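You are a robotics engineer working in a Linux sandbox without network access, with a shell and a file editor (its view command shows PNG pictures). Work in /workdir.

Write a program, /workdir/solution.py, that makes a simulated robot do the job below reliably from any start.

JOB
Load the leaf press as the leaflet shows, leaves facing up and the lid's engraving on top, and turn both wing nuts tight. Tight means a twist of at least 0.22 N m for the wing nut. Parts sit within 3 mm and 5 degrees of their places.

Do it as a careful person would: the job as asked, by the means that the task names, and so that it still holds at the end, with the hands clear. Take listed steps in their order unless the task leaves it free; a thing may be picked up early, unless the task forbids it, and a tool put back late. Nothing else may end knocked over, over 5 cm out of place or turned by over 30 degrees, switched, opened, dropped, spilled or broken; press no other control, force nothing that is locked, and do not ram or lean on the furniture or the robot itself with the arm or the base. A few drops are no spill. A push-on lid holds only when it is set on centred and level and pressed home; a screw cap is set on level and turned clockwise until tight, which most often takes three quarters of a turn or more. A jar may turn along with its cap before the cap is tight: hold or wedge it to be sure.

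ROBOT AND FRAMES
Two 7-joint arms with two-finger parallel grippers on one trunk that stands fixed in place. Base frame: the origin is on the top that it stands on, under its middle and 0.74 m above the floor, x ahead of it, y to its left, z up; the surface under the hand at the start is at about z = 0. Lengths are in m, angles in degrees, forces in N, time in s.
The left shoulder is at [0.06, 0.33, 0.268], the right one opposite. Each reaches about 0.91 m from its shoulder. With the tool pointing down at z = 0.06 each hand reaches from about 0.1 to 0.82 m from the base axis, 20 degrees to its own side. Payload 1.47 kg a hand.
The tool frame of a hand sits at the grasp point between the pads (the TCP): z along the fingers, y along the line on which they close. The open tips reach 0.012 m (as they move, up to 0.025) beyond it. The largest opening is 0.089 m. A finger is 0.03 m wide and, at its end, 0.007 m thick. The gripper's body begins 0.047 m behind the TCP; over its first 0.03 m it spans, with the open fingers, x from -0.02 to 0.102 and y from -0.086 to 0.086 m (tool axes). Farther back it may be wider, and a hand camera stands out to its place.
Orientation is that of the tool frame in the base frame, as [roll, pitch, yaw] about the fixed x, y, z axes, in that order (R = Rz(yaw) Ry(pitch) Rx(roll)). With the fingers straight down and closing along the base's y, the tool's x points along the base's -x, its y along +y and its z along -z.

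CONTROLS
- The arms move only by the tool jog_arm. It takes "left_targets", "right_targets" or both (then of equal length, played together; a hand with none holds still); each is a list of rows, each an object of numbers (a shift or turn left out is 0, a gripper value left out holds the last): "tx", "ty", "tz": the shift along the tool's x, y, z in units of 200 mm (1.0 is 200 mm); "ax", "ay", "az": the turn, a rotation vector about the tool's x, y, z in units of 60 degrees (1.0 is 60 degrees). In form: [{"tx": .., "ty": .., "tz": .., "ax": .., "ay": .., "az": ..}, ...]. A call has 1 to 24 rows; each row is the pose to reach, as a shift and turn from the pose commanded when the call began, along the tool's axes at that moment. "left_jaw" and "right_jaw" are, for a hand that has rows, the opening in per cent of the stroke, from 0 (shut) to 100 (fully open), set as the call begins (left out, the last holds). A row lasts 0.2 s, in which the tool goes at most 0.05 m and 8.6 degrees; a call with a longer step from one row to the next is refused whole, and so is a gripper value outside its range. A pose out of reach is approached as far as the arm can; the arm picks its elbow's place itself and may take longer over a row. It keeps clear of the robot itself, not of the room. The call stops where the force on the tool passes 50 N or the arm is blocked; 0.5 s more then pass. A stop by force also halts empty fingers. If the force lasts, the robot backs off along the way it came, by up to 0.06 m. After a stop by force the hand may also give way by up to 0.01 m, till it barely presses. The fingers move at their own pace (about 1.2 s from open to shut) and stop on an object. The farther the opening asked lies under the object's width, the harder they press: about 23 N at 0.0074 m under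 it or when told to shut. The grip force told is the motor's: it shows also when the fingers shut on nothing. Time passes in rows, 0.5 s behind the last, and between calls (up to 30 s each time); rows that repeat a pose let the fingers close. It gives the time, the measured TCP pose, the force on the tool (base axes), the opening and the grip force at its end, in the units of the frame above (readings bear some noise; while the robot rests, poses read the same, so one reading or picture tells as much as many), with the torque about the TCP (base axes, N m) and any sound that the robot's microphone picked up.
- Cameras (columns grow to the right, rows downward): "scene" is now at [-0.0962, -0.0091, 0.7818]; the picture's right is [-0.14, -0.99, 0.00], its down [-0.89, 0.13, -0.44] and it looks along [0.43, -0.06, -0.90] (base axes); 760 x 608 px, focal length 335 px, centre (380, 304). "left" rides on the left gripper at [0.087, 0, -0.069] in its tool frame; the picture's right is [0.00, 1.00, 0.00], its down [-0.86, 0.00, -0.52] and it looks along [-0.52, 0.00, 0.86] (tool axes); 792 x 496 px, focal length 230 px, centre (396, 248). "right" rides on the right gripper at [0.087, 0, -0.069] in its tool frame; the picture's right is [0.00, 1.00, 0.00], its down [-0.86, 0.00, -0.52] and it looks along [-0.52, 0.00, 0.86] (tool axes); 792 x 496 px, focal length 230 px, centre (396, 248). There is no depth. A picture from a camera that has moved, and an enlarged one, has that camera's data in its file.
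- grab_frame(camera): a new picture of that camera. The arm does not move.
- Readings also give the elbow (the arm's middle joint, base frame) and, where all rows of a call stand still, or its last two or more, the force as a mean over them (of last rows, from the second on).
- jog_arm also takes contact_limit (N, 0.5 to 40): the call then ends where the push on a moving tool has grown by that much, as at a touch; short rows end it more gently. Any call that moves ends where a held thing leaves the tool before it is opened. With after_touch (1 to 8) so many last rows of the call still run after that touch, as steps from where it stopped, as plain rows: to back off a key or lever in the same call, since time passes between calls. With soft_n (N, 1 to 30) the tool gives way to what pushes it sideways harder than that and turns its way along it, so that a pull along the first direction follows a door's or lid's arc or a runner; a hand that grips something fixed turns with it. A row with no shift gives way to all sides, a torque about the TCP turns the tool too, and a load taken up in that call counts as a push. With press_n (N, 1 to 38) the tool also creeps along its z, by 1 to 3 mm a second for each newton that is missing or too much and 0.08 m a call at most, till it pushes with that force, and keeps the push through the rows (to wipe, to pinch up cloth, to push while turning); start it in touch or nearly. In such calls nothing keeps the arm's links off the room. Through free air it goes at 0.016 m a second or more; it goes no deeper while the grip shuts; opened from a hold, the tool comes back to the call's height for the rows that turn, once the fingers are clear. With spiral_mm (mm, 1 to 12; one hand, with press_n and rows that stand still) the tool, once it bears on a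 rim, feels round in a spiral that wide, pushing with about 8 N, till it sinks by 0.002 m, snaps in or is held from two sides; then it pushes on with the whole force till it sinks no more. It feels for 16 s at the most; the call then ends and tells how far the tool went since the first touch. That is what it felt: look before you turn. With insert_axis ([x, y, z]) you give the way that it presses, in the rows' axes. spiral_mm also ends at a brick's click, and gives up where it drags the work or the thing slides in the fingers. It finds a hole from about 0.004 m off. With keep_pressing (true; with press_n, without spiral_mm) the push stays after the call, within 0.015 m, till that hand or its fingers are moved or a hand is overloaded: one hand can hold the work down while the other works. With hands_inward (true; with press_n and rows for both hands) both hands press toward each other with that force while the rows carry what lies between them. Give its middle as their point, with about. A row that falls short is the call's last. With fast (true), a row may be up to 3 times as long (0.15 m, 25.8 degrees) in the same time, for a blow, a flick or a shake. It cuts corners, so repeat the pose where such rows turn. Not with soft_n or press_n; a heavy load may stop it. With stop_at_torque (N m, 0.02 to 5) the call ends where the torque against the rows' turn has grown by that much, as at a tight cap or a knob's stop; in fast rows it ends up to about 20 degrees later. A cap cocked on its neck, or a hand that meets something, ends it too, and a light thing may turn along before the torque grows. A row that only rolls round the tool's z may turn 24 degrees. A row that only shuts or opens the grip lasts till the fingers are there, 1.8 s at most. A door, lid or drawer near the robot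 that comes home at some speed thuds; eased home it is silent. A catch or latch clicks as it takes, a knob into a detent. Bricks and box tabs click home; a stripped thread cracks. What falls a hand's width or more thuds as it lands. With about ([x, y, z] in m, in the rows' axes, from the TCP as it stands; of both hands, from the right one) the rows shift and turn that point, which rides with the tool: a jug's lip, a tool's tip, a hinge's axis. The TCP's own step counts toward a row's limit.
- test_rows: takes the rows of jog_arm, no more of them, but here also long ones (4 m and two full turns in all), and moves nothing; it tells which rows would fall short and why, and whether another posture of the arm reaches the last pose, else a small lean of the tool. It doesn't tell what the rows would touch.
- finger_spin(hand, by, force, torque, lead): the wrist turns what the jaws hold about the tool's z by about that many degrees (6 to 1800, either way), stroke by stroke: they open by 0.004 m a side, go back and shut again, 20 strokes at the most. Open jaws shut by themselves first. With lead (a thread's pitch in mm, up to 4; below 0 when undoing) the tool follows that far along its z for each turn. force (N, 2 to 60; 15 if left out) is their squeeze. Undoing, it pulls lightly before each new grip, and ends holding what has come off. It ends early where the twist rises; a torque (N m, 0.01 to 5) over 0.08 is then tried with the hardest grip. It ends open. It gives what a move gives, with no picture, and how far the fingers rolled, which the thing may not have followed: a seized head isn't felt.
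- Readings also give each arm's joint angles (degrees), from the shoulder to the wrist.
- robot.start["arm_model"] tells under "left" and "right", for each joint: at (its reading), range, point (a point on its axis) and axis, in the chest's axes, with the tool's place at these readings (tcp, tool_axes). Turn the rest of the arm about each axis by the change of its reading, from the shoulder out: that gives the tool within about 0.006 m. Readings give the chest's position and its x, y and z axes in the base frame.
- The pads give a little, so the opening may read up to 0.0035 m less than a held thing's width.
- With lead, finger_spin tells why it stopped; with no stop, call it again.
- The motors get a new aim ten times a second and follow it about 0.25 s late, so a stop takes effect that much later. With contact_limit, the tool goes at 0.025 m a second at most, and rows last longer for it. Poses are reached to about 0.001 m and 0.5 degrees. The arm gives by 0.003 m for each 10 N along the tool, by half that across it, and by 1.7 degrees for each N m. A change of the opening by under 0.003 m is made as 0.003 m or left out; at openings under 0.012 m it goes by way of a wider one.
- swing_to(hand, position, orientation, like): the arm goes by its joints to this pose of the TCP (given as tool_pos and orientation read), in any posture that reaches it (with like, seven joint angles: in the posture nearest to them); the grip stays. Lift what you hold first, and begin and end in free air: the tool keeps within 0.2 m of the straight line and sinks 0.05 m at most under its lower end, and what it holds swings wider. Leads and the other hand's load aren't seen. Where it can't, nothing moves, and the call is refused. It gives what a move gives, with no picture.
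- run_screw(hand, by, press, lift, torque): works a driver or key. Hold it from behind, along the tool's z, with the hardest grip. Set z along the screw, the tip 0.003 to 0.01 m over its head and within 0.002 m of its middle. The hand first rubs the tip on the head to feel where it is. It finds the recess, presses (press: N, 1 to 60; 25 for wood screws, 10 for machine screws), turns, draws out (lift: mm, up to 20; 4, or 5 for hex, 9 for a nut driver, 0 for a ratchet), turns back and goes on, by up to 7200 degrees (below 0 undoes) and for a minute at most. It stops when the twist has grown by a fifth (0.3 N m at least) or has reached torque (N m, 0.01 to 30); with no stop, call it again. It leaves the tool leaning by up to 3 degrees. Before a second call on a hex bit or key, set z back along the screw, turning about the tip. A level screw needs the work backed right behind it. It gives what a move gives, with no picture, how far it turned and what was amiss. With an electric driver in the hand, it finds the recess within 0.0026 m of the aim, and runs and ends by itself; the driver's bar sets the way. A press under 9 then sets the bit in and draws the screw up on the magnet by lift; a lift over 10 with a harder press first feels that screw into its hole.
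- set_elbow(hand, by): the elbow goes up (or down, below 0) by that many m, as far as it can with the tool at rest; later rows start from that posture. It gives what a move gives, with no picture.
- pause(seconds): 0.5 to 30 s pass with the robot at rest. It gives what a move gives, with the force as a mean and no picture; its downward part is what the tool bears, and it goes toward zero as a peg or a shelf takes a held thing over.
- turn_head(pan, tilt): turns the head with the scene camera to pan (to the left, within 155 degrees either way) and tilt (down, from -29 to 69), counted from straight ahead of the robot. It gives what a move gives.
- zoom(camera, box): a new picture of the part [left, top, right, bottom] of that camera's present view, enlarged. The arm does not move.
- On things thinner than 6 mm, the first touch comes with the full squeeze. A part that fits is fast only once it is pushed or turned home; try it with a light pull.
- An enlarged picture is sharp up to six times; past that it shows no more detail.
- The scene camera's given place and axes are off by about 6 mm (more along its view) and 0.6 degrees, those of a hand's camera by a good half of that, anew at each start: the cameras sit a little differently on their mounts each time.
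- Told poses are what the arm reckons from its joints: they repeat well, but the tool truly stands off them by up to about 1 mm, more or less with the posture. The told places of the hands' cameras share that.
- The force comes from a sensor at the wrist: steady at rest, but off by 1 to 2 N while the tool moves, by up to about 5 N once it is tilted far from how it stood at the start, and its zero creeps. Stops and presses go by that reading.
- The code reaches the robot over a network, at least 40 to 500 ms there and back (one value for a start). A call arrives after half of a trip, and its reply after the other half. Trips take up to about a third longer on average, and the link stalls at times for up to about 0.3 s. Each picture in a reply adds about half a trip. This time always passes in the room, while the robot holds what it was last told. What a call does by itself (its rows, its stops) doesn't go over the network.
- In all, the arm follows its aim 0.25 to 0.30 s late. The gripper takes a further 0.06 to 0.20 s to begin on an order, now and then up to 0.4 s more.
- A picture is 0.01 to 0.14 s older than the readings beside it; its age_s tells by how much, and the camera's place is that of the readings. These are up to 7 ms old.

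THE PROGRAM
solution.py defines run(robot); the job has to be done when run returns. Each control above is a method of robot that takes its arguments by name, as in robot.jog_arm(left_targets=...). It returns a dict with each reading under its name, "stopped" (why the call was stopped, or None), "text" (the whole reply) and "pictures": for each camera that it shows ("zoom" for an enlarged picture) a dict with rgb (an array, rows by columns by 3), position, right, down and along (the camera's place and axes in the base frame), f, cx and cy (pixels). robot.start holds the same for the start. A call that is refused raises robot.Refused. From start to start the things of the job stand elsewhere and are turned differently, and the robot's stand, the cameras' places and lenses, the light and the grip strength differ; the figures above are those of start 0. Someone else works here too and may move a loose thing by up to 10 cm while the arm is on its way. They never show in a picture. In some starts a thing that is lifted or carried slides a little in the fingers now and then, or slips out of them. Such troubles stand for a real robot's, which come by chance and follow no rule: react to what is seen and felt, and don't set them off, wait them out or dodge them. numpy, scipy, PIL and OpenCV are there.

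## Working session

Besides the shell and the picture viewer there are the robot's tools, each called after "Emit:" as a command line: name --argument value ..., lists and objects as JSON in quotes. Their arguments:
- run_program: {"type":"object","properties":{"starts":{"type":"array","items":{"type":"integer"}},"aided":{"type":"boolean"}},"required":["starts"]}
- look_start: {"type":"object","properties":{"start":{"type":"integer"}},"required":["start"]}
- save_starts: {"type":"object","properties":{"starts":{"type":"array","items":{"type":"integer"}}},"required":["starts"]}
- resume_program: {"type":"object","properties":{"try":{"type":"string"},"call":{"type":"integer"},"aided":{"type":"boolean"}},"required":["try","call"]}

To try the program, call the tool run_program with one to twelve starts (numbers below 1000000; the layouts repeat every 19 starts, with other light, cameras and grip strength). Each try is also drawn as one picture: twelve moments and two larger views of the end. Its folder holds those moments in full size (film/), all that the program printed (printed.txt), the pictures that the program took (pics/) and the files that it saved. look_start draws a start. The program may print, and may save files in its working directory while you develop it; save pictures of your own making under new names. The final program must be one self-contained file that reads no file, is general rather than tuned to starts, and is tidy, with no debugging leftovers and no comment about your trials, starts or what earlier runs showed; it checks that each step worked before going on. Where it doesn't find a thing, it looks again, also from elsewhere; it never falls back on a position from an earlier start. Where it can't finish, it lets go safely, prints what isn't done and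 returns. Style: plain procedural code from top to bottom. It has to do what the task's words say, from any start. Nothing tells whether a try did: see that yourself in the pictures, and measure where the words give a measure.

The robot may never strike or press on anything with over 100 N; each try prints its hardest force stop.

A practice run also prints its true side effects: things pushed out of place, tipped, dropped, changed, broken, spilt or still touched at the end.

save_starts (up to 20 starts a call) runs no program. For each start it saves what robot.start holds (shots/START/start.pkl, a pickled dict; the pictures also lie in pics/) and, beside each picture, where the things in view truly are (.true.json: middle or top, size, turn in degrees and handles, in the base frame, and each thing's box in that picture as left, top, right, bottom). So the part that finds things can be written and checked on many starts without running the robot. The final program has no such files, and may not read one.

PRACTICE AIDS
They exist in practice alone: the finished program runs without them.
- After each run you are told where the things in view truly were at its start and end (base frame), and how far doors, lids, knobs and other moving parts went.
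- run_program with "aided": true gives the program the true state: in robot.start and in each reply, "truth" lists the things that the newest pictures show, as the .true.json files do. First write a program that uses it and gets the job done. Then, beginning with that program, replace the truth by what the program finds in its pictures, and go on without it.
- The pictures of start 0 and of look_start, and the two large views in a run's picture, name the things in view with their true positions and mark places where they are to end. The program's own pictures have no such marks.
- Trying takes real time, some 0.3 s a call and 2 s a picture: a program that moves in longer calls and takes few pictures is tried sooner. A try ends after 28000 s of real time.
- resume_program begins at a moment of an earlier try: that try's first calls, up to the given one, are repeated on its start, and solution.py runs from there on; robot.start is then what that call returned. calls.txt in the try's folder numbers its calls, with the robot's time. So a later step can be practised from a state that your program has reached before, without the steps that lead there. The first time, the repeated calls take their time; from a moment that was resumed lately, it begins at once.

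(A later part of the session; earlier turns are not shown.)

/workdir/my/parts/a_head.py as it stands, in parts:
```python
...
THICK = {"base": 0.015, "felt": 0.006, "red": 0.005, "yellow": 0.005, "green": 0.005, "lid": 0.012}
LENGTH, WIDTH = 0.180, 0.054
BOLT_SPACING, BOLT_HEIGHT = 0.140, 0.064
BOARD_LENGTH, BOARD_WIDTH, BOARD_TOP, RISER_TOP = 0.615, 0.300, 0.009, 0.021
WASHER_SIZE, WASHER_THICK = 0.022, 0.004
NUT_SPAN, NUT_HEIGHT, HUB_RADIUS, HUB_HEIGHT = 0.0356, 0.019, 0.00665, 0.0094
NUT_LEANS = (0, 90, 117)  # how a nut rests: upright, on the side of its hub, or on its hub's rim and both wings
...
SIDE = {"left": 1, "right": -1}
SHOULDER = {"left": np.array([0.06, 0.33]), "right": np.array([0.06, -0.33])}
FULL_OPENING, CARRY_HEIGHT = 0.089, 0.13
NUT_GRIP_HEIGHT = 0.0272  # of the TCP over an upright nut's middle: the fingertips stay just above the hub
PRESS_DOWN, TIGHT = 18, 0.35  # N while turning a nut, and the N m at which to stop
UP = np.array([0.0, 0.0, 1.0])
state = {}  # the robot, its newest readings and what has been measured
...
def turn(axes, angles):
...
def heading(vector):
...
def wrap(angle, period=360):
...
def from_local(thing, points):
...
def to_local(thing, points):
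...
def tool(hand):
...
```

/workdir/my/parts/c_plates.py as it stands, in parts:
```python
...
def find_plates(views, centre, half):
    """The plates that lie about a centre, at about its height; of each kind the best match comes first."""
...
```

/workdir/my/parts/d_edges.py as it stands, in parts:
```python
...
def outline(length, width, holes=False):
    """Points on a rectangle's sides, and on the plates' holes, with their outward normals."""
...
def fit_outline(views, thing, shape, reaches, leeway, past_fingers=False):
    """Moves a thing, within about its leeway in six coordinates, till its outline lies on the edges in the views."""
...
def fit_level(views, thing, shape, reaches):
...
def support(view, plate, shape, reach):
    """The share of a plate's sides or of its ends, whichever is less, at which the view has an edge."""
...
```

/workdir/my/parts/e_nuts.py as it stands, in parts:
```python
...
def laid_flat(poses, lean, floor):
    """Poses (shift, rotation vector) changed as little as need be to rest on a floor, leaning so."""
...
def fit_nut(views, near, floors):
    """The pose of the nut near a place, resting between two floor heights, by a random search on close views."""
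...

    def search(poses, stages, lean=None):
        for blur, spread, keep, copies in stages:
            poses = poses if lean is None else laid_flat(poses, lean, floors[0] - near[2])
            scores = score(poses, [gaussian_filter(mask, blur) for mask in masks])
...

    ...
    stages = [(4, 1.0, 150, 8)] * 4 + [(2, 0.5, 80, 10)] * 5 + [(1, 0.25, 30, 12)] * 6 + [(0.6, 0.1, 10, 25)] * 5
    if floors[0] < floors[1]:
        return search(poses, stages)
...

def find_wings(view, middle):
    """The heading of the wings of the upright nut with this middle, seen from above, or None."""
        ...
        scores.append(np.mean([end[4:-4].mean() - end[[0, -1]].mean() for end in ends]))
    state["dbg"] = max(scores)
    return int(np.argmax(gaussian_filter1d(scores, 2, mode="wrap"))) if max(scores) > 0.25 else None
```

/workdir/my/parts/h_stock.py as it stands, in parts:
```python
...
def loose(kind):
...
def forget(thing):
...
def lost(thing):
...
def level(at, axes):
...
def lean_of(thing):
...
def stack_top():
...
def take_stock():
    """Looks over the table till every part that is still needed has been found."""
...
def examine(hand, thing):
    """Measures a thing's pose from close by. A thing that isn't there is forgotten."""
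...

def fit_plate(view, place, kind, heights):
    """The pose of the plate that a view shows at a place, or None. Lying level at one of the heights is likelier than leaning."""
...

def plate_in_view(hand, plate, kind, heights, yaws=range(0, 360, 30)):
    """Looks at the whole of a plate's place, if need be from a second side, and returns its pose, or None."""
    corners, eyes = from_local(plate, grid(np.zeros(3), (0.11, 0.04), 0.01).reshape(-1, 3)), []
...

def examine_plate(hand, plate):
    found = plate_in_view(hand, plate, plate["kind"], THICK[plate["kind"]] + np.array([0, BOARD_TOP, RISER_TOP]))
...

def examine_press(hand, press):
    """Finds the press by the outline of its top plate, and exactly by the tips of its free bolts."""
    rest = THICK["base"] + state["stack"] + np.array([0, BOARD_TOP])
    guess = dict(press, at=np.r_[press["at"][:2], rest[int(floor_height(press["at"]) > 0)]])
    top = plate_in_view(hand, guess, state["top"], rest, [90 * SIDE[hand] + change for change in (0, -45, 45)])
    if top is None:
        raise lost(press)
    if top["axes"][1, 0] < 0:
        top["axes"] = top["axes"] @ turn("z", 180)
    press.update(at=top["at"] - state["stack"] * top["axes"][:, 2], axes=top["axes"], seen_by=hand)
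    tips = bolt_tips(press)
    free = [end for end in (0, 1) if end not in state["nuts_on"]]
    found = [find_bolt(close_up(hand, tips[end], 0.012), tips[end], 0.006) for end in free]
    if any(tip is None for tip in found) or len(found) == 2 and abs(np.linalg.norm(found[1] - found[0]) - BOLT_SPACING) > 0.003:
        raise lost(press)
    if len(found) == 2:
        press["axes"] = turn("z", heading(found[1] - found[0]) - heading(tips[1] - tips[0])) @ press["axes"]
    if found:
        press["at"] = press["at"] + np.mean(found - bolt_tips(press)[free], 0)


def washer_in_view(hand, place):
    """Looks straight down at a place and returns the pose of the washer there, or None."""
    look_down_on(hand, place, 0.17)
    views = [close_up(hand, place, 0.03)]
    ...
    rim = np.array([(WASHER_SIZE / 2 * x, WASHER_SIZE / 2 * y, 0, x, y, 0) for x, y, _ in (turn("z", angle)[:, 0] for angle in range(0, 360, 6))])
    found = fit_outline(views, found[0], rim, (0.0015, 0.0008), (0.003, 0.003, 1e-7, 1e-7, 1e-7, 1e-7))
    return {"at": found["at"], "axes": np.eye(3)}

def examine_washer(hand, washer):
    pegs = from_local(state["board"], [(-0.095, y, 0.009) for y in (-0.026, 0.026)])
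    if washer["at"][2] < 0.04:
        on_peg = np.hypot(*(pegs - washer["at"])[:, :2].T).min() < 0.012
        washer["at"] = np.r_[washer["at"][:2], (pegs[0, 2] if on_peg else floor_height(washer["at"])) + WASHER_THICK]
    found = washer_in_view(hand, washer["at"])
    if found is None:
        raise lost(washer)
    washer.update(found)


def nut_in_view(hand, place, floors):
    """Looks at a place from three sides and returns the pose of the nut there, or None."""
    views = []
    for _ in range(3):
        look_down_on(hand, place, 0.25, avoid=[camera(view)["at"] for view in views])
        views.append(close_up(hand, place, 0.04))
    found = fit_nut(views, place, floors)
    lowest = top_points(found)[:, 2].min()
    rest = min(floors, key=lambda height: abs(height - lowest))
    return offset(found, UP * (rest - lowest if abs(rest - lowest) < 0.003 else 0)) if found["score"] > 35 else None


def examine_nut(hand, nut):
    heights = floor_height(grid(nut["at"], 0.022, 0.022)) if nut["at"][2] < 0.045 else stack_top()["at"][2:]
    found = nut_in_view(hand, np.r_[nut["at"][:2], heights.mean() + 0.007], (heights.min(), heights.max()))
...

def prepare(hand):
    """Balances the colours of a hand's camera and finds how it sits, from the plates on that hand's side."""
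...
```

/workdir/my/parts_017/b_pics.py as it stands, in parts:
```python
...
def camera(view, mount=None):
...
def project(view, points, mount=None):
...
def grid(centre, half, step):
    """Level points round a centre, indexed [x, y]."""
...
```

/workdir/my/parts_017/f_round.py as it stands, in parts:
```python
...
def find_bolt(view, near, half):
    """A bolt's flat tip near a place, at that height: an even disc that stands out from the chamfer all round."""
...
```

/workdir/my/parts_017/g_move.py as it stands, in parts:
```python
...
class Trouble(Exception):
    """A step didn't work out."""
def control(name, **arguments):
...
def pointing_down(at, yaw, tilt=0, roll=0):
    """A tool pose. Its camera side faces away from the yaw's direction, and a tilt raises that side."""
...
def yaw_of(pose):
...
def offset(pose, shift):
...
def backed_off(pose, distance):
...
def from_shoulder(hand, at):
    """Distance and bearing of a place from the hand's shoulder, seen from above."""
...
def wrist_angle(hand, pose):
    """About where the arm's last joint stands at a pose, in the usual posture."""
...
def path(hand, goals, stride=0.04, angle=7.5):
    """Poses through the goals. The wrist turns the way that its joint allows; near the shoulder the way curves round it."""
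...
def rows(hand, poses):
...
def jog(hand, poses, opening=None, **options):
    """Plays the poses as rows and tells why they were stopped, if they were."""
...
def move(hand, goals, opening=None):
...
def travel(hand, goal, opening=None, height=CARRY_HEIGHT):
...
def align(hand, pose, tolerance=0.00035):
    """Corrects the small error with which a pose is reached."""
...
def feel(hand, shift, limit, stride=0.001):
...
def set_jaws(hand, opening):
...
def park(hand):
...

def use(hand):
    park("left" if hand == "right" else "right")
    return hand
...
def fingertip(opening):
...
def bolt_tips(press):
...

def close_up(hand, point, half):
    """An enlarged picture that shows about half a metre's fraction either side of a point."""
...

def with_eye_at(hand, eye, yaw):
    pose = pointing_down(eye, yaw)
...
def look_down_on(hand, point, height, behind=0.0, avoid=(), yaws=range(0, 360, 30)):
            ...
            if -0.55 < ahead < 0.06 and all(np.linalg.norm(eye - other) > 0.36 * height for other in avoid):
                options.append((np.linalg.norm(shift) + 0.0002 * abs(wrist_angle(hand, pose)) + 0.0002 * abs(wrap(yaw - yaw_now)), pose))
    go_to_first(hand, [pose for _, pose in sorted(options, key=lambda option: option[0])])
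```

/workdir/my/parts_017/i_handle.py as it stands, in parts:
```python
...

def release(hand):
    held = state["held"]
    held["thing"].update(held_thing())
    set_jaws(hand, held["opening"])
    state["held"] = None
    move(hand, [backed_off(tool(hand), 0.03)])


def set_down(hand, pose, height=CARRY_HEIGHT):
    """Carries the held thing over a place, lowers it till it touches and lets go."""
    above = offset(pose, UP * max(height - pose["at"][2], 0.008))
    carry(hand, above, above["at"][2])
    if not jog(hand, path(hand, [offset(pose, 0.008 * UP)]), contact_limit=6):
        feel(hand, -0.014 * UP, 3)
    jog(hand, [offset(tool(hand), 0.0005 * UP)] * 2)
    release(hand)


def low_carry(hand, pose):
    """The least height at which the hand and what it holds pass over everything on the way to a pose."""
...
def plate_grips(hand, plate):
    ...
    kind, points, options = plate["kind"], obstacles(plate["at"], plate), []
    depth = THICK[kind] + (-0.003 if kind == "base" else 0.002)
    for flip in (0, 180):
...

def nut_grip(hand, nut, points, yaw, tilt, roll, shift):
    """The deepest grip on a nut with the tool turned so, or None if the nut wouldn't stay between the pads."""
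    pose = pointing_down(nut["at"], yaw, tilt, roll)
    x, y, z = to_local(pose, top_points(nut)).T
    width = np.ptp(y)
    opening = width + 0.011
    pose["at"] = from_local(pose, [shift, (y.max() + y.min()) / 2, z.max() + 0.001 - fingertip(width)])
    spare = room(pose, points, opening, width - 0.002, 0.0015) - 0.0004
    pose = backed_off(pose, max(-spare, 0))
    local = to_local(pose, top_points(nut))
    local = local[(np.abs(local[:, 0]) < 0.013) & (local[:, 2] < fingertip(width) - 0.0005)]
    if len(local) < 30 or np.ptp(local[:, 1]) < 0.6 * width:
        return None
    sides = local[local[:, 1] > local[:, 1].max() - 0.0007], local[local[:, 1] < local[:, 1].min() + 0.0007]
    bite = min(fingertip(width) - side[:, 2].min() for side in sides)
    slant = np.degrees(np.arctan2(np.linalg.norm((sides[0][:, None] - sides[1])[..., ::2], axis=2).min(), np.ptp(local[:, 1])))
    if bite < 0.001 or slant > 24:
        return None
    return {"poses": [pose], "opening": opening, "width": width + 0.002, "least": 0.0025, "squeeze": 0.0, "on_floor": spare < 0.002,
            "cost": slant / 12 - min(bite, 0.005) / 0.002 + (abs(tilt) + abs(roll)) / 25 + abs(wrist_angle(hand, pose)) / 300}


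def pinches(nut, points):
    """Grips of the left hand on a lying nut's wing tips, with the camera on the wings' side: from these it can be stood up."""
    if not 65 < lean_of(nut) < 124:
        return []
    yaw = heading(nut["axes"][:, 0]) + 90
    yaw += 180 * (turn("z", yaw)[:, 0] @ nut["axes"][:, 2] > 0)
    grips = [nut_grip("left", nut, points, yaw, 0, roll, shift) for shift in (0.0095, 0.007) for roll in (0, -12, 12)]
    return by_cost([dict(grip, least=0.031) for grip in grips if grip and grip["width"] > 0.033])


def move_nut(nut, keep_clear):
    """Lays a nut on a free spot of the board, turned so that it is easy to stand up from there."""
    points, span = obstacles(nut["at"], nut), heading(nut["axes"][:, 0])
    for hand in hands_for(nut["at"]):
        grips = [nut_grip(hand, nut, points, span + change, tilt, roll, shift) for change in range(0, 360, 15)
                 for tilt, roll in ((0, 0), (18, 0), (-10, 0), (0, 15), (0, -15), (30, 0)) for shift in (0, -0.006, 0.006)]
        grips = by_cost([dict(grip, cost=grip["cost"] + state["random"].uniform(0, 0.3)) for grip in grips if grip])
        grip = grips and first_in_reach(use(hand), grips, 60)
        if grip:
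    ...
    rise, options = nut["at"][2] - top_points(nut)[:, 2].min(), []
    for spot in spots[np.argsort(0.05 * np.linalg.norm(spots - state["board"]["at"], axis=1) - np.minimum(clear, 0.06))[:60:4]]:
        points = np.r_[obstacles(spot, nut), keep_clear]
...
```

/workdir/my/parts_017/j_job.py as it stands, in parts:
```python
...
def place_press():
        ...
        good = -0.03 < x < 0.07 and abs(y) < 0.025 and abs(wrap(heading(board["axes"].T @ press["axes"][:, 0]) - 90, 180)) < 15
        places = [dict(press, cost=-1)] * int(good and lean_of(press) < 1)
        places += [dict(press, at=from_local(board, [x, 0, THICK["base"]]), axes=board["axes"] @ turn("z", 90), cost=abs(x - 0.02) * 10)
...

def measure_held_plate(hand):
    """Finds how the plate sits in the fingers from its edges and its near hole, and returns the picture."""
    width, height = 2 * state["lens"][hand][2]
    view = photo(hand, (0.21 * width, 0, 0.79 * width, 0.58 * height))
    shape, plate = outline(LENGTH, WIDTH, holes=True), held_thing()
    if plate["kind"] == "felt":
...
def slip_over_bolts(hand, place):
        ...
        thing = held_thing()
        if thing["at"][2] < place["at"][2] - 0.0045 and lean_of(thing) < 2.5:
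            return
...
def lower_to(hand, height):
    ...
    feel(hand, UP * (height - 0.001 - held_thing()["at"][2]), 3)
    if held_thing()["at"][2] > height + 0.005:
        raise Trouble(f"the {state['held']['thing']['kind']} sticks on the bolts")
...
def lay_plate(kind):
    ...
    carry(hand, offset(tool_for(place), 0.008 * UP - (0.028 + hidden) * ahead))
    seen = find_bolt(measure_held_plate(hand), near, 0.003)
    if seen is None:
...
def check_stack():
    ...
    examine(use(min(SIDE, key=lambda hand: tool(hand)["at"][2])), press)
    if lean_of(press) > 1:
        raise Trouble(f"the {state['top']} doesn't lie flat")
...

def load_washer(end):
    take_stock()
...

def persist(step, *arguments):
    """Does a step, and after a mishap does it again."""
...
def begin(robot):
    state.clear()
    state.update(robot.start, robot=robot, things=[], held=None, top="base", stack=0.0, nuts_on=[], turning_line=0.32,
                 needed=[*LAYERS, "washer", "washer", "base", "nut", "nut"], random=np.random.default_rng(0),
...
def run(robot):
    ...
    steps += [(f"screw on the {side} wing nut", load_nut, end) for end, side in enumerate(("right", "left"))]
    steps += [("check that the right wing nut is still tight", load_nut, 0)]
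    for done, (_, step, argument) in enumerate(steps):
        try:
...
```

```bash
cd /workdir/my; python - <<'E'
def sub(p,a,b,n=1):
    s=open(p).read(); assert s.count(a)>=1,(p,a); open(p,'w').write(s.replace(a,b))
def between(p,a,b,new):
    s=open(p).read(); i=s.index(a); j=s.index(b,i) if b else len(s); open(p,'w').write(s[:i]+new+s[j:])

between('parts/e_nuts.py','    if floors[0] < floors[1]:','def find_wings','''    flat = max((search(poses[:1500], stages[2::2], lean, floor) for lean in NUT_LEANS for floor in set(floors)), key=lambda fit: fit["score"])
    free = search(poses, stages)
    return flat if flat["score"] > free["score"] - 12 else free


''')
sub('parts/e_nuts.py','def search(poses, stages, lean=None):','def search(poses, stages, lean=None, floor=None):')
sub('parts/e_nuts.py','laid_flat(poses, lean, floors[0] - near[2])','laid_flat(poses, lean, floor - near[2])')
sub('parts/e_nuts.py','''    state["dbg"] = max(scores)\n''','')

# looking
between('parts/g_move.py','def close_up','def with_eye_at','''def view_from(hand, pose):
    """What the hand's camera would be at a pose of the tool."""
    axes, f, centre = state["lens"][hand]
    return {"hand": hand, "f": f, "centre": centre, "told_at": from_local(pose, state["camera"][hand]), "told_axes": pose["axes"] @ axes}


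def close_up(hand, point, half):
    """An enlarged picture of the level square that reaches half (m) to either side of a point."""
    view = view_from(hand, tool(hand))
    corners, centre = project(view, grid(point, half, half).reshape(-1, 3)), view["centre"]
    size = centre * np.clip(np.max(np.ptp(corners, axis=0) / centre) / 2, 1 / 6, 1)
    middle = np.clip((corners.min(0) + corners.max(0)) / 2, size, 2 * centre - size)
    return photo(hand, np.r_[middle - size, middle + size])


def shows(view, points):
    """Whether all the points lie in the picture and clear of the fingers."""
    right, down = (project(view, points) - view["centre"]).T
    return np.abs(right).max() < view["centre"][0] and -view["centre"][1] < down.min() and down.max() < 0.15 * view["f"]


''')
sub('parts/g_move.py','yaws=range(0, 360, 30)):\n    """Brings the camera as nearly over a point as it can, or so far past it, away from the places to avoid."""','yaws=range(0, 360, 30), whole=None):\n    """Brings the camera as nearly over a point as it can, or so far past it, away from the places to avoid and with the whole in view."""')
sub('parts/g_move.py','''                options.append((np.linalg.norm(shift) + 0.0002 * abs(wrist_angle(hand, pose)) + 0.0002 * abs(wrap(yaw - yaw_now)), pose))''',
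'''                cut_off = whole is not None and not shows(view_from(hand, pose), whole)
                options.append((np.linalg.norm(shift) + 0.0002 * (abs(wrist_angle(hand, pose)) + abs(wrap(yaw - yaw_now))) + cut_off, pose))''')

between('parts/h_stock.py','def fit_plate','def examine_plate','''def fit_plate(view, found, heights):
    """The exact pose of a plate found in a view, or None. Lying level at one of the heights is likelier than leaning."""
    shape, eye, reaches = outline(LENGTH, WIDTH), camera(view)["at"], (0.009, 0.005, 0.003, 0.0015)

    def merit(plate):
        return plate["support"] + min(support(view, plate, shape[shape[:, 0] * end > 0], 0.0015) for end in (-1, 1))

    guesses = [dict(found, at=eye + (found["at"] - eye) * (height - eye[2]) / (found["at"][2] - eye[2])) for height in heights]
    best = max((fit_level([view], guess, shape, reaches) for guess in guesses), key=merit)
    free = fit_outline([view], found, shape, reaches, (0.02, 0.02, 0.015, 0.1, 0.1, 0.2))
    if (lean_of(free) > 2.5 or abs(free["at"][2] - best["at"][2]) > 0.003) and merit(free) > max(merit(best) + 0.2, 1.0):
        best = free
    state["dbg"] = merit(best)
    return {"at": best["at"], "axes": best["axes"]} if merit(best) > 0.75 else None


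def plate_in_view(hand, plate, kind, heights, yaws=range(0, 360, 30)):
    """Looks at the place of a plate, from a second side if its edges are unclear, and returns its pose, or None."""
    whole, eyes = from_local(plate, [(x, y, 0) for x in (-0.108, 0.108) for y in (-0.04, 0.04)]), []
    for _ in range(2):
        look_down_on(hand, plate["at"], 0.23, 0.05, eyes, yaws, whole)
        view = close_up(hand, plate["at"], 0.13)
        found = [seen for seen in find_plates([view], plate["at"], 0.16) if seen["kind"] == kind and np.linalg.norm(seen["at"] - plate["at"]) < 0.045]
        fitted = found and fit_plate(view, found[0], heights)
        if fitted or not found:
            return fitted or None
        eyes.append(camera(view)["at"])
    return None


''')
between('parts/h_stock.py','def examine_press','def washer_in_view','''def examine_press(hand, press):
    """Finds the press by the outline of its top plate, and exactly by the tips of its free bolts."""
    heights, on_board = THICK["base"] + state["stack"] + np.array([0, BOARD_TOP]), floor_height(press["at"]) > 0
    yaws = [90 * SIDE[hand] + change for change in (0, -45, 45)] if on_board else range(0, 360, 30)
    top = plate_in_view(hand, dict(press, at=np.r_[press["at"][:2], heights[int(on_board)]]), state["top"], heights, yaws)
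    if top is None:
        raise lost(press)
    if top["axes"][1, 0] < 0:
        top["axes"] = top["axes"] @ turn("z", 180)
    press.update(at=top["at"] - state["stack"] * top["axes"][:, 2], axes=top["axes"], seen_by=hand)
    tips = bolt_tips(press)
    found = {end: find_bolt(close_up(hand, tips[end], 0.012), tips[end], 0.005) for end in (0, 1) if end not in state["nuts_on"]}
    seen = [end for end, tip in found.items() if tip is not None]
    if len(seen) < min(len(found), 1):
        raise lost(press)
    if len(seen) == 2:
        if abs(np.linalg.norm(found[1] - found[0]) - BOLT_SPACING) > 0.003:
            raise lost(press)
        press["axes"] = turn("z", heading(found[1] - found[0]) - heading(tips[1] - tips[0])) @ press["axes"]
    if seen:
        press["at"] = press["at"] + np.mean([found[end] - bolt_tips(press)[end] for end in seen], 0)


''')
sub('parts/h_stock.py','fit_outline(views, found[0], rim, (0.0015, 0.0008), (0.003, 0.003, 1e-7, 1e-7, 1e-7, 1e-7))','fit_level(views, found[0], rim, (0.0015, 0.0008))')
between('parts/h_stock.py','def examine_washer','def prepare','''def examine_washer(hand, washer):
    pegs = from_local(state["board"], [(-0.095, y, 0.009) for y in (-0.026, 0.026)])
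    on_peg = np.hypot(*(pegs - washer["at"])[:, :2].T).min() < 0.012
    floor = stack_top()["at"][2] if washer["at"][2] > 0.045 else pegs[0, 2] if on_peg else floor_height(washer["at"])
    found = washer_in_view(hand, np.r_[washer["at"][:2], floor + WASHER_THICK])
    if found is None:
        raise lost(washer)
    washer.update(found)


def examine_nut(hand, nut):
    """Looks at a nut's place from three sides."""
    floors = floor_height(grid(nut["at"], 0.022, 0.022)) if nut["at"][2] < 0.045 else stack_top()["at"][2:]
    place, views = np.r_[nut["at"][:2], floors.mean() + 0.007], []
    for _ in range(3):
        look_down_on(hand, place, 0.25, avoid=[camera(view)["at"] for view in views])
        views.append(close_up(hand, place, 0.04))
    found = fit_nut(views, place, (floors.min(), floors.max()))
    taken = any(np.linalg.norm(other["at"] - found["at"]) < 0.012 for other in state["things"] if other is not nut)
    if taken or found["score"] < (48 if lean_of(found) < 30 else 76):
        raise lost(nut)
    nut.update(found)


''')

# handling
between('parts/i_handle.py','def release','def low_carry','''def release(hand):
    held = state["held"]
    held["thing"].update(held_thing())
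    set_jaws(hand, held["opening"])
    state["held"] = None
    move(hand, [backed_off(tool(hand), 0.03) if lean_of(tool(hand)) > 135 else offset(tool(hand), 0.05 * UP)])


def set_down(hand, pose, height=CARRY_HEIGHT):
    """Carries the held thing over a place, lowers it till it touches and lets go."""
    above = offset(pose, UP * max(height - pose["at"][2], 0.008))
    carry(hand, above, above["at"][2])
    if not jog(hand, path(hand, [offset(pose, 0.008 * UP)]), contact_limit=6):
        feel(hand, -0.014 * UP, 3)
    jog(hand, [offset(tool(hand), 0.0005 * UP)] * 2)
    release(hand)


''')
between('parts/i_handle.py','def nut_grip','def move_nut','''def nut_grip(hand, nut, points, yaw, tilt, roll, shift):
    """The deepest grip on a nut with the tool turned so, or None if the nut wouldn't stay between the pads."""
    pose = pointing_down(nut["at"], yaw, tilt, roll)
    x, y, z = to_local(pose, top_points(nut)).T
    width = np.ptp(y)
    opening = width + 0.011
    pose["at"] = from_local(pose, [shift, (y.max() + y.min()) / 2, z.max() + 0.001 - fingertip(width)])
    spare = room(pose, points, opening, width - 0.002, 0.0015) - 0.0004
    pose = backed_off(pose, max(-spare, 0))
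    local = to_local(pose, top_points(nut))
    near = local[(np.abs(local[:, 0]) < 0.016) & (local[:, 2] < fingertip(width) + 0.002)]
    local = local[(np.abs(local[:, 0]) < 0.0135) & (local[:, 2] < fingertip(width) - 0.0018)]
    if len(local) < 30 or np.ptp(local[:, 1]) < max(0.9 * width, np.ptp(near[:, 1]) - 0.0008):
        return None
    sides = local[local[:, 1] > local[:, 1].max() - 0.0007], local[local[:, 1] < local[:, 1].min() + 0.0007]
    bite = min(fingertip(width) - side[:, 2].min() for side in sides)
    slant = np.degrees(np.arctan2(np.linalg.norm((sides[0][:, None] - sides[1])[..., ::2], axis=2).min(), np.ptp(local[:, 1])))
    if slant > 24:
        return None
    askew = np.degrees(np.arccos(np.abs(pose["axes"][:, 1] @ nut["axes"]).max()))
    rolls = 1.5 * (lean_of(nut) < 105) * abs(pose["axes"][:, 1] @ nut["axes"][:, 0])
    return {"poses": [pose], "opening": opening, "width": width + 0.002, "least": 0.0025, "squeeze": 0.0, "on_floor": spare < 0.002,
            "cost": slant / 16 + askew / 20 + rolls - min(bite, 0.005) / 0.002 + (abs(tilt) + abs(roll)) / 25 + abs(wrist_angle(hand, pose)) / 300}


def pinches(nut, points):
    """Grips of the left hand on the wing tips of a nut that lies on them, with the camera on the wings' side."""
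    yaw = heading(nut["axes"][:, 0]) + 90
    yaw += 180 * (turn("z", yaw)[:, 0] @ nut["axes"][:, 2] > 0)
    grips = [nut_grip("left", nut, points, yaw, 0, roll, shift) for shift in (0.0095, 0.007) for roll in (0, -12, 12)]
    return by_cost([dict(grip, least=0.031) for grip in grips if grip and grip["width"] > 0.033])


def tip_over(hand, nut):
    """With the fingertips astride its hub, tips a nut that would roll onto its wings. False if there is no room for that."""
    yaw, floor = heading(nut["axes"][:, 2]), top_points(nut)[:, 2].min()
    outward, points = turn("z", yaw)[:, 0], obstacles(nut["at"], nut)
    start = np.r_[nut["at"][:2], floor + 0.012 + fingertip(0.02)] + 0.0165 * outward
    stroke = 0.009 * (0.9 * outward - UP)
    poses = [pointing_down(start, yaw + flip) for flip in (180, 0)]
    option = first_in_reach(hand, [{"poses": [pose]} for pose in poses
                                   if min(room(pose, points, 0.02, 0.02), room(offset(pose, stroke), points, 0.02, 0.02)) > 0])
    if option is None:
        return False
    travel(hand, hover_over(option["poses"][0]), 0.02)
    descend(hand, option["poses"][0])
    feel(hand, start - tool(hand)["at"], 3, 0.003)
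    feel(hand, stroke, 3)
    move(hand, [hover_over(tool(hand))])
    return True


''')
sub('parts/i_handle.py','for shift in (0, -0.006, 0.006)]','for shift in (0, -0.005, 0.005, -0.009, 0.009)]')
sub('parts/i_handle.py','''    for spot in spots[np.argsort(0.05 * np.linalg.norm(spots - state["board"]["at"], axis=1) - np.minimum(clear, 0.06))[:60:4]]:''',
'''    too_far = np.maximum(np.hypot(*(spots[:, :2] - SHOULDER["left"]).T) - 0.62, 0)
    for spot in spots[np.argsort(0.05 * np.linalg.norm(spots - state["board"]["at"], axis=1) + too_far - np.minimum(clear, 0.06))[:60:4]]:''')
sub('parts/i_handle.py','''    depth = THICK[kind] + (-0.003 if kind == "base" else 0.002)''','''    depth = THICK[kind] + {"base": -0.003, "felt": 0.0}.get(kind, 0.002)''')

# job
sub('parts/j_job.py','''def measure_held_plate(hand):
    """Finds how the plate sits in the fingers from its edges and its near hole, and returns the picture."""''','''def measure_held_plate(hand, holes):
    """Finds how the plate sits in the fingers from its edges, and from its near hole while that is empty. Returns the picture."""''')
sub('parts/j_job.py','outline(LENGTH, WIDTH, holes=True), held_thing()','outline(LENGTH, WIDTH, holes), held_thing()')
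sub('parts/j_job.py','''            measure_held_plate(hand)\n''','''            measure_held_plate(hand, holes=False)\n''')
sub('parts/j_job.py','find_bolt(measure_held_plate(hand), near','find_bolt(measure_held_plate(hand, holes=True), near')
sub('parts/j_job.py','and lean_of(thing) < 2.5:','and lean_of(thing) < 3.5:')
sub('parts/j_job.py','> height + 0.005:','> height + 0.008:')
sub('parts/j_job.py','''int(good and lean_of(press) < 1)''','''int(good and lean_of(press) < 2)''')
sub('parts/j_job.py','''    if lean_of(press) > 1:''','''    if lean_of(press) > 2:''')
between('parts/j_job.py','def load_washer','def persist','''def hand_for_bolt(end):
    return "left" if from_shoulder("left", bolt_tips(loose("base")[0])[end])[0] < 0.69 else "right"


def free_bolt(hand, end):
    """The tip of a bolt, seen from straight above."""
    press = loose("base")[0]
    for _ in range(2):
        tip = bolt_tips(press)[end]
        look_down_on(hand, tip, 0.15)
        seen = find_bolt(close_up(hand, tip, 0.012), tip, 0.005)
        if seen is not None:
            return seen
        examine(hand, press)
    raise Trouble("can't make out the bolt")


def pick_washer(washer, hands):
    """Takes a washer by its rim with the first of the hands that can, and tells which that is."""
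    for hand in hands:
        examine(use(hand), washer)
        points, grips = obstacles(washer["at"], washer), []
        for yaw in range(0, 360, 30):
            pose = pointing_down(washer["at"] + UP * (fingertip(WASHER_SIZE) - WASHER_THICK - 0.001), yaw)
            spare = room(pose, points, 0.034, WASHER_SIZE) - 0.0004
            if spare > -0.002:
                grips.append({"poses": [backed_off(pose, max(-spare, 0))], "opening": 0.034, "width": WASHER_SIZE, "least": 0.019,
                              "squeeze": 0.0, "on_floor": spare < 0.001, "cost": abs(wrap(yaw - yaw_of(tool(hand))))})
        grip = first_in_reach(hand, by_cost(grips))
        if grip:
            pick(hand, washer, grip)
            state["held"]["back"] = tool_for({"at": stack_top()["at"] + WASHER_THICK * UP, "axes": held_thing()["axes"]})
            return hand
    raise Trouble("neither hand can get at a washer")


def load_washer(end):
    take_stock()
    hand = hand_for_bolt(end)
    washer = max(loose("washer"), key=lambda washer: (washer["at"][2] > 0.045, from_shoulder("right", washer["at"])[0]))
    first = pick_washer(washer, (hand, other_than(hand)))
    if first != hand:
        set_down(first, state["held"]["back"])
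        pick_washer(washer, (hand,))
    tip = free_bolt(hand, end)
    place = {"at": tip + WASHER_THICK * UP, "axes": held_thing()["axes"]}
    carry(hand, offset(tool_for(place), 0.01 * UP))
    slip_over_bolts(hand, place)
    seat = np.r_[tip[:2], stack_top()["at"][2] + WASHER_THICK]
    lower_to(hand, seat[2])
    forget(washer)
    seen = washer_in_view(hand, seat)
    if seen is None or np.linalg.norm(seen["at"] - seat) > 0.0025:
        raise Trouble("the washer doesn't lie round its bolt")
    state["needed"].remove("washer")


def stand_up(nut):
    """Pinches a nut by its wing tips and, with the left hand tilted nearly level, stands it on the lid. False if it can't be pinched so."""
    grip = first_in_reach("left", pinches(nut, obstacles(nut["at"], nut)))
    if grip is None:
        return False
    pick("left", nut, grip)
    spot, options = from_local(stack_top(), [-0.012, 0.005, 0]), []
    distance, bearing = from_shoulder("left", spot)
    before = np.r_[SHOULDER["left"], CARRY_HEIGHT] + min(distance, 0.62) * turn("z", bearing)[:, 0]
    for tilt in (86, 83, 80, 77):
        for yaw in (135, 128, 142, 121, 150):
            pose = pointing_down(spot, yaw, tilt)
            body = to_local(tool("left"), top_points(held_thing())) @ pose["axes"].T
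            pose["at"] = spot - np.r_[body[:, :2].mean(0), body[:, 2].min()]
            options.append({"poses": [pointing_down(before, yaw), pose]})
    option = first_in_reach("left", options)
    if option is None:
        raise Trouble("the left hand can't be tilted over the lid")
    carry("left", option["poses"][0])
    set_down("left", option["poses"][1])
    return True


def over_wings(hand, nut):
    """The pose in which the fingers close on the flats of an upright nut's wings, with room in the wrist to turn it clockwise."""
    poses = [pointing_down(nut["at"] + NUT_GRIP_HEIGHT * UP, heading(nut["axes"][:, 0]) + flip) for flip in (0, 180)]
    return min(poses, key=lambda pose: abs(wrist_angle(hand, pose) - 70 * SIDE[hand]))


def come_round_nut(hand, pose):
    travel(hand, hover_over(pose), NUT_OPENING)
    descend(hand, pose)
    if feel(hand, UP * (pose["at"][2] - tool(hand)["at"][2]), 3):
        raise Trouble("a finger came down on the wing nut")


def close_on_wings(hand):
    if not 0.002 < set_jaws(hand, 0) < 0.005:
        set_jaws(hand, NUT_OPENING)
        raise Trouble("the fingers didn't close on the wings")


def pick_upright(hand, nut):
    """Centres an upright nut under the hand by a pinch on its tips, then takes it by the wings. False if there is no room for that."""
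    flats, points = over_wings(hand, nut), obstacles(nut["at"], nut)
    turning = [dict(flats, axes=turn("z", angle) @ flats["axes"]) for angle in (-90, -60, -30, 0)]
    if min(room(pose, points, NUT_OPENING) for pose in turning) < 0.001 or not first_in_reach(hand, [{"poses": turning[::3]}]):
        return False
    come_round_nut(hand, turning[0])
    span = set_jaws(hand, NUT_SPAN - 0.004)
    gripped = state[hand + "_gripper_force"] > 2
    set_jaws(hand, NUT_OPENING)
    if not gripped or abs(span - NUT_SPAN) > 0.002:
        raise Trouble("the wing nut isn't between the fingers")
    jog(hand, [dict(tool(hand), axes=tool(hand)["axes"] @ turn("z", -15 * min(row, 6))) for row in range(1, 9)])
    close_on_wings(hand)
    pose = tool(hand)
    state["held"] = {"hand": hand, "thing": nut, "back": pose, "opening": NUT_OPENING,
                     "at": np.array([0, 0, pose["at"][2] - nut["at"][2]]), "axes": pose["axes"].T @ level(nut["at"], pose["axes"])["axes"]}
    return True


def start_nut(hand, end):
    """Sets the held nut on a bolt, till a light pull shows that the thread holds it."""
    tip = free_bolt(hand, end)
    pose = pointing_down(tip + UP * (NUT_HEIGHT / 2 + state["held"]["at"][2]), from_shoulder(hand, tip)[1] + 270)
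    carry(hand, offset(pose, 0.012 * UP))
    for trial in search_pattern(pose)[:9]:
        start = offset(trial, 0.004 * UP)
        carry(hand, start, 0)
        align(hand, start)
        unloaded = control("pause", seconds=0.6)[hand + "_ft_force"][2]
        if feel(hand, -0.008 * UP, 3):
            seated = tool(hand)
            move(hand, [offset(seated, 0.004 * UP)])
            if control("pause", seconds=0.6)[hand + "_ft_force"][2] < unloaded - 0.7:
                move(hand, [offset(seated, 0.0005 * UP)])
                forget(state["held"]["thing"])
                state["held"] = None
                state["needed"].remove("nut")
                state["nuts_on"][end] = 0.0
                return
        move(hand, [offset(tool(hand), UP * (start["at"][2] - tool(hand)["at"][2]))])
    raise Trouble("the wing nut doesn't take the thread")


def twist(hand, angle, count, sink=0.0, **options):
    """Turns the hand clockwise about its own axis, and lowers its aim, in so many rows."""
    start = tool(hand)
    return jog(hand, [{"at": start["at"] - UP * sink * part, "axes": start["axes"] @ turn("z", angle * part)}
                      for part in np.arange(1, count + 1) / count], **options)


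def tighten(hand, unloaded):
    """Turns a seated nut on in small steps, pressing harder, then takes the strain off the arm. Returns the greatest twist."""
    def torque():
        return state[hand + "_wrist_torque"][2] - unloaded

    twist(hand, 0, 2, PRESS_DEPTH / 2)
    greatest = torque()
    for _ in range(10):
        if greatest >= TIGHT:
            break
        twist(hand, 2, 2)
        greatest = max(greatest, torque())
    for _ in range(10):
        if torque() < 0.1:
            break
        twist(hand, -2, 2)
    return greatest


def run_down(hand, end):
    """Turns the nut between the fingers clockwise, half a turn a grip, till it is tight. Pressing down keeps the press from turning along."""
    grip = tool(hand)
    while state["nuts_on"][end] < FREE_TURN + 3 * 360:
        unloaded = state[hand + "_wrist_torque"][2]
        twist(hand, 0, 2, PRESS_DEPTH)
        parts, greatest = 1 if state["nuts_on"][end] < FREE_TURN - 450 else 2, 0
        stroke = min(180, SIDE[hand] * state[hand + "_joint angles"][6] + 160)
        for _ in range(parts):
            if twist(hand, stroke / parts, 22, PITCH * stroke / parts / 360, stop_at_torque=SEATED):
                greatest = tighten(hand, unloaded)
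                break
        turned = (yaw_of(grip) - yaw_of(tool(hand)) + 90) % 360 - 90
        state["nuts_on"][end] += turned
        if not greatest:
            twist(hand, 0, 2, -PRESS_DEPTH)
        else:
            twist(hand, 0, 2, -np.clip(state[hand + "_ft_force"][2] * 0.0003, 0, 1.5 * PRESS_DEPTH))
        wings = turn("z", yaw_of(tool(hand)))
        set_jaws(hand, NUT_OPENING)
        if greatest > 0.8 * TIGHT:
            return move(hand, [hover_over(tool(hand))])
        if greatest > SEATED:
            raise Trouble("the press turns along with the wing nut")
        grip = over_wings(hand, {"at": grip["at"] - UP * (NUT_GRIP_HEIGHT + PITCH * turned / 360), "axes": wings})
        move(hand, [grip])
        close_on_wings(hand)
    raise Trouble("the wing nut doesn't get tight")


def take_nut_on_bolt(hand, end):
    """Finds the wings of a nut that is already on its bolt, and closes the fingers on them."""
    examine(use(hand), loose("base")[0])
    middle = bolt_tips(loose("base")[0])[end]
    middle[2] = max(middle[2] - PITCH * state["nuts_on"][end] / 360, stack_top()["at"][2] + WASHER_THICK) + NUT_HEIGHT / 2
    look_down_on(hand, middle, 0.15)
    wings = find_wings(close_up(hand, middle, 0.03), middle)
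    if wings is None:
        del state["nuts_on"][end]
        state["needed"].append("nut")
        raise Trouble("the wing nut isn't on its bolt")
    come_round_nut(hand, over_wings(hand, {"at": middle, "axes": turn("z", wings)}))
    close_on_wings(hand)


def fetch_nut(hand):
    """Gets a loose nut upright into a hand: by way of a free spot if need be, onto its wing tips, then onto its foot."""
    tipped = None
    for _ in range(8):
        take_stock()
        nut = min(loose("nut"), key=lambda nut: (lean_of(nut) > 30, np.linalg.norm(nut["at"] - stack_top()["at"])))
        in_reach = from_shoulder("left", nut["at"])[0] < 0.69
        looking = hand if nut["at"][2] > 0.045 else "left" if in_reach else "right"
        examine(use(looking), nut)
        lean = lean_of(nut)
        if lean < 30 and looking == hand and pick_upright(hand, nut):
            return
        if 65 < lean < 105 and in_reach and tipped is not nut and tip_over(use("left"), nut):
            tipped = nut
        elif not (105 <= lean < 122 and in_reach and use("left") and stand_up(nut)):
            tipped = None
            move_nut(nut, np.zeros((0, 3)))
    raise Trouble("the wing nut doesn't stand up")


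def load_nut(end):
    take_stock()
    hand = hand_for_bolt(end)
    if end in state["nuts_on"]:
        take_nut_on_bolt(hand, end)
    else:
        fetch_nut(hand)
        start_nut(hand, end)
    run_down(hand, end)


''')
sub('parts/j_job.py','nuts_on=[],','nuts_on={},')
sub('parts/j_job.py','''    steps += [("check that the right wing nut is still tight", load_nut, 0)]\n''','')
sub('parts/g_move.py','''def use(hand):
    park("left" if hand == "right" else "right")''','''def other_than(hand):
    return "left" if hand == "right" else "right"


def use(hand):
    park(other_than(hand))''')
sub('parts/a_head.py','''PRESS_DOWN, TIGHT = 18, 0.35  # N while turning a nut, and the N m at which to stop''','''NUT_OPENING = NUT_SPAN + 0.0105
PITCH, FREE_TURN = 0.001, 2160  # of the thread, and the degrees from the bolt's tip down to the washer
PRESS_DEPTH = 0.006  # aiming so far too low, the arm presses with about 20 N
SEATED, TIGHT = 0.15, 0.35  # N m''')
E
./build.sh
```

```text
1684 ../solution.py
```

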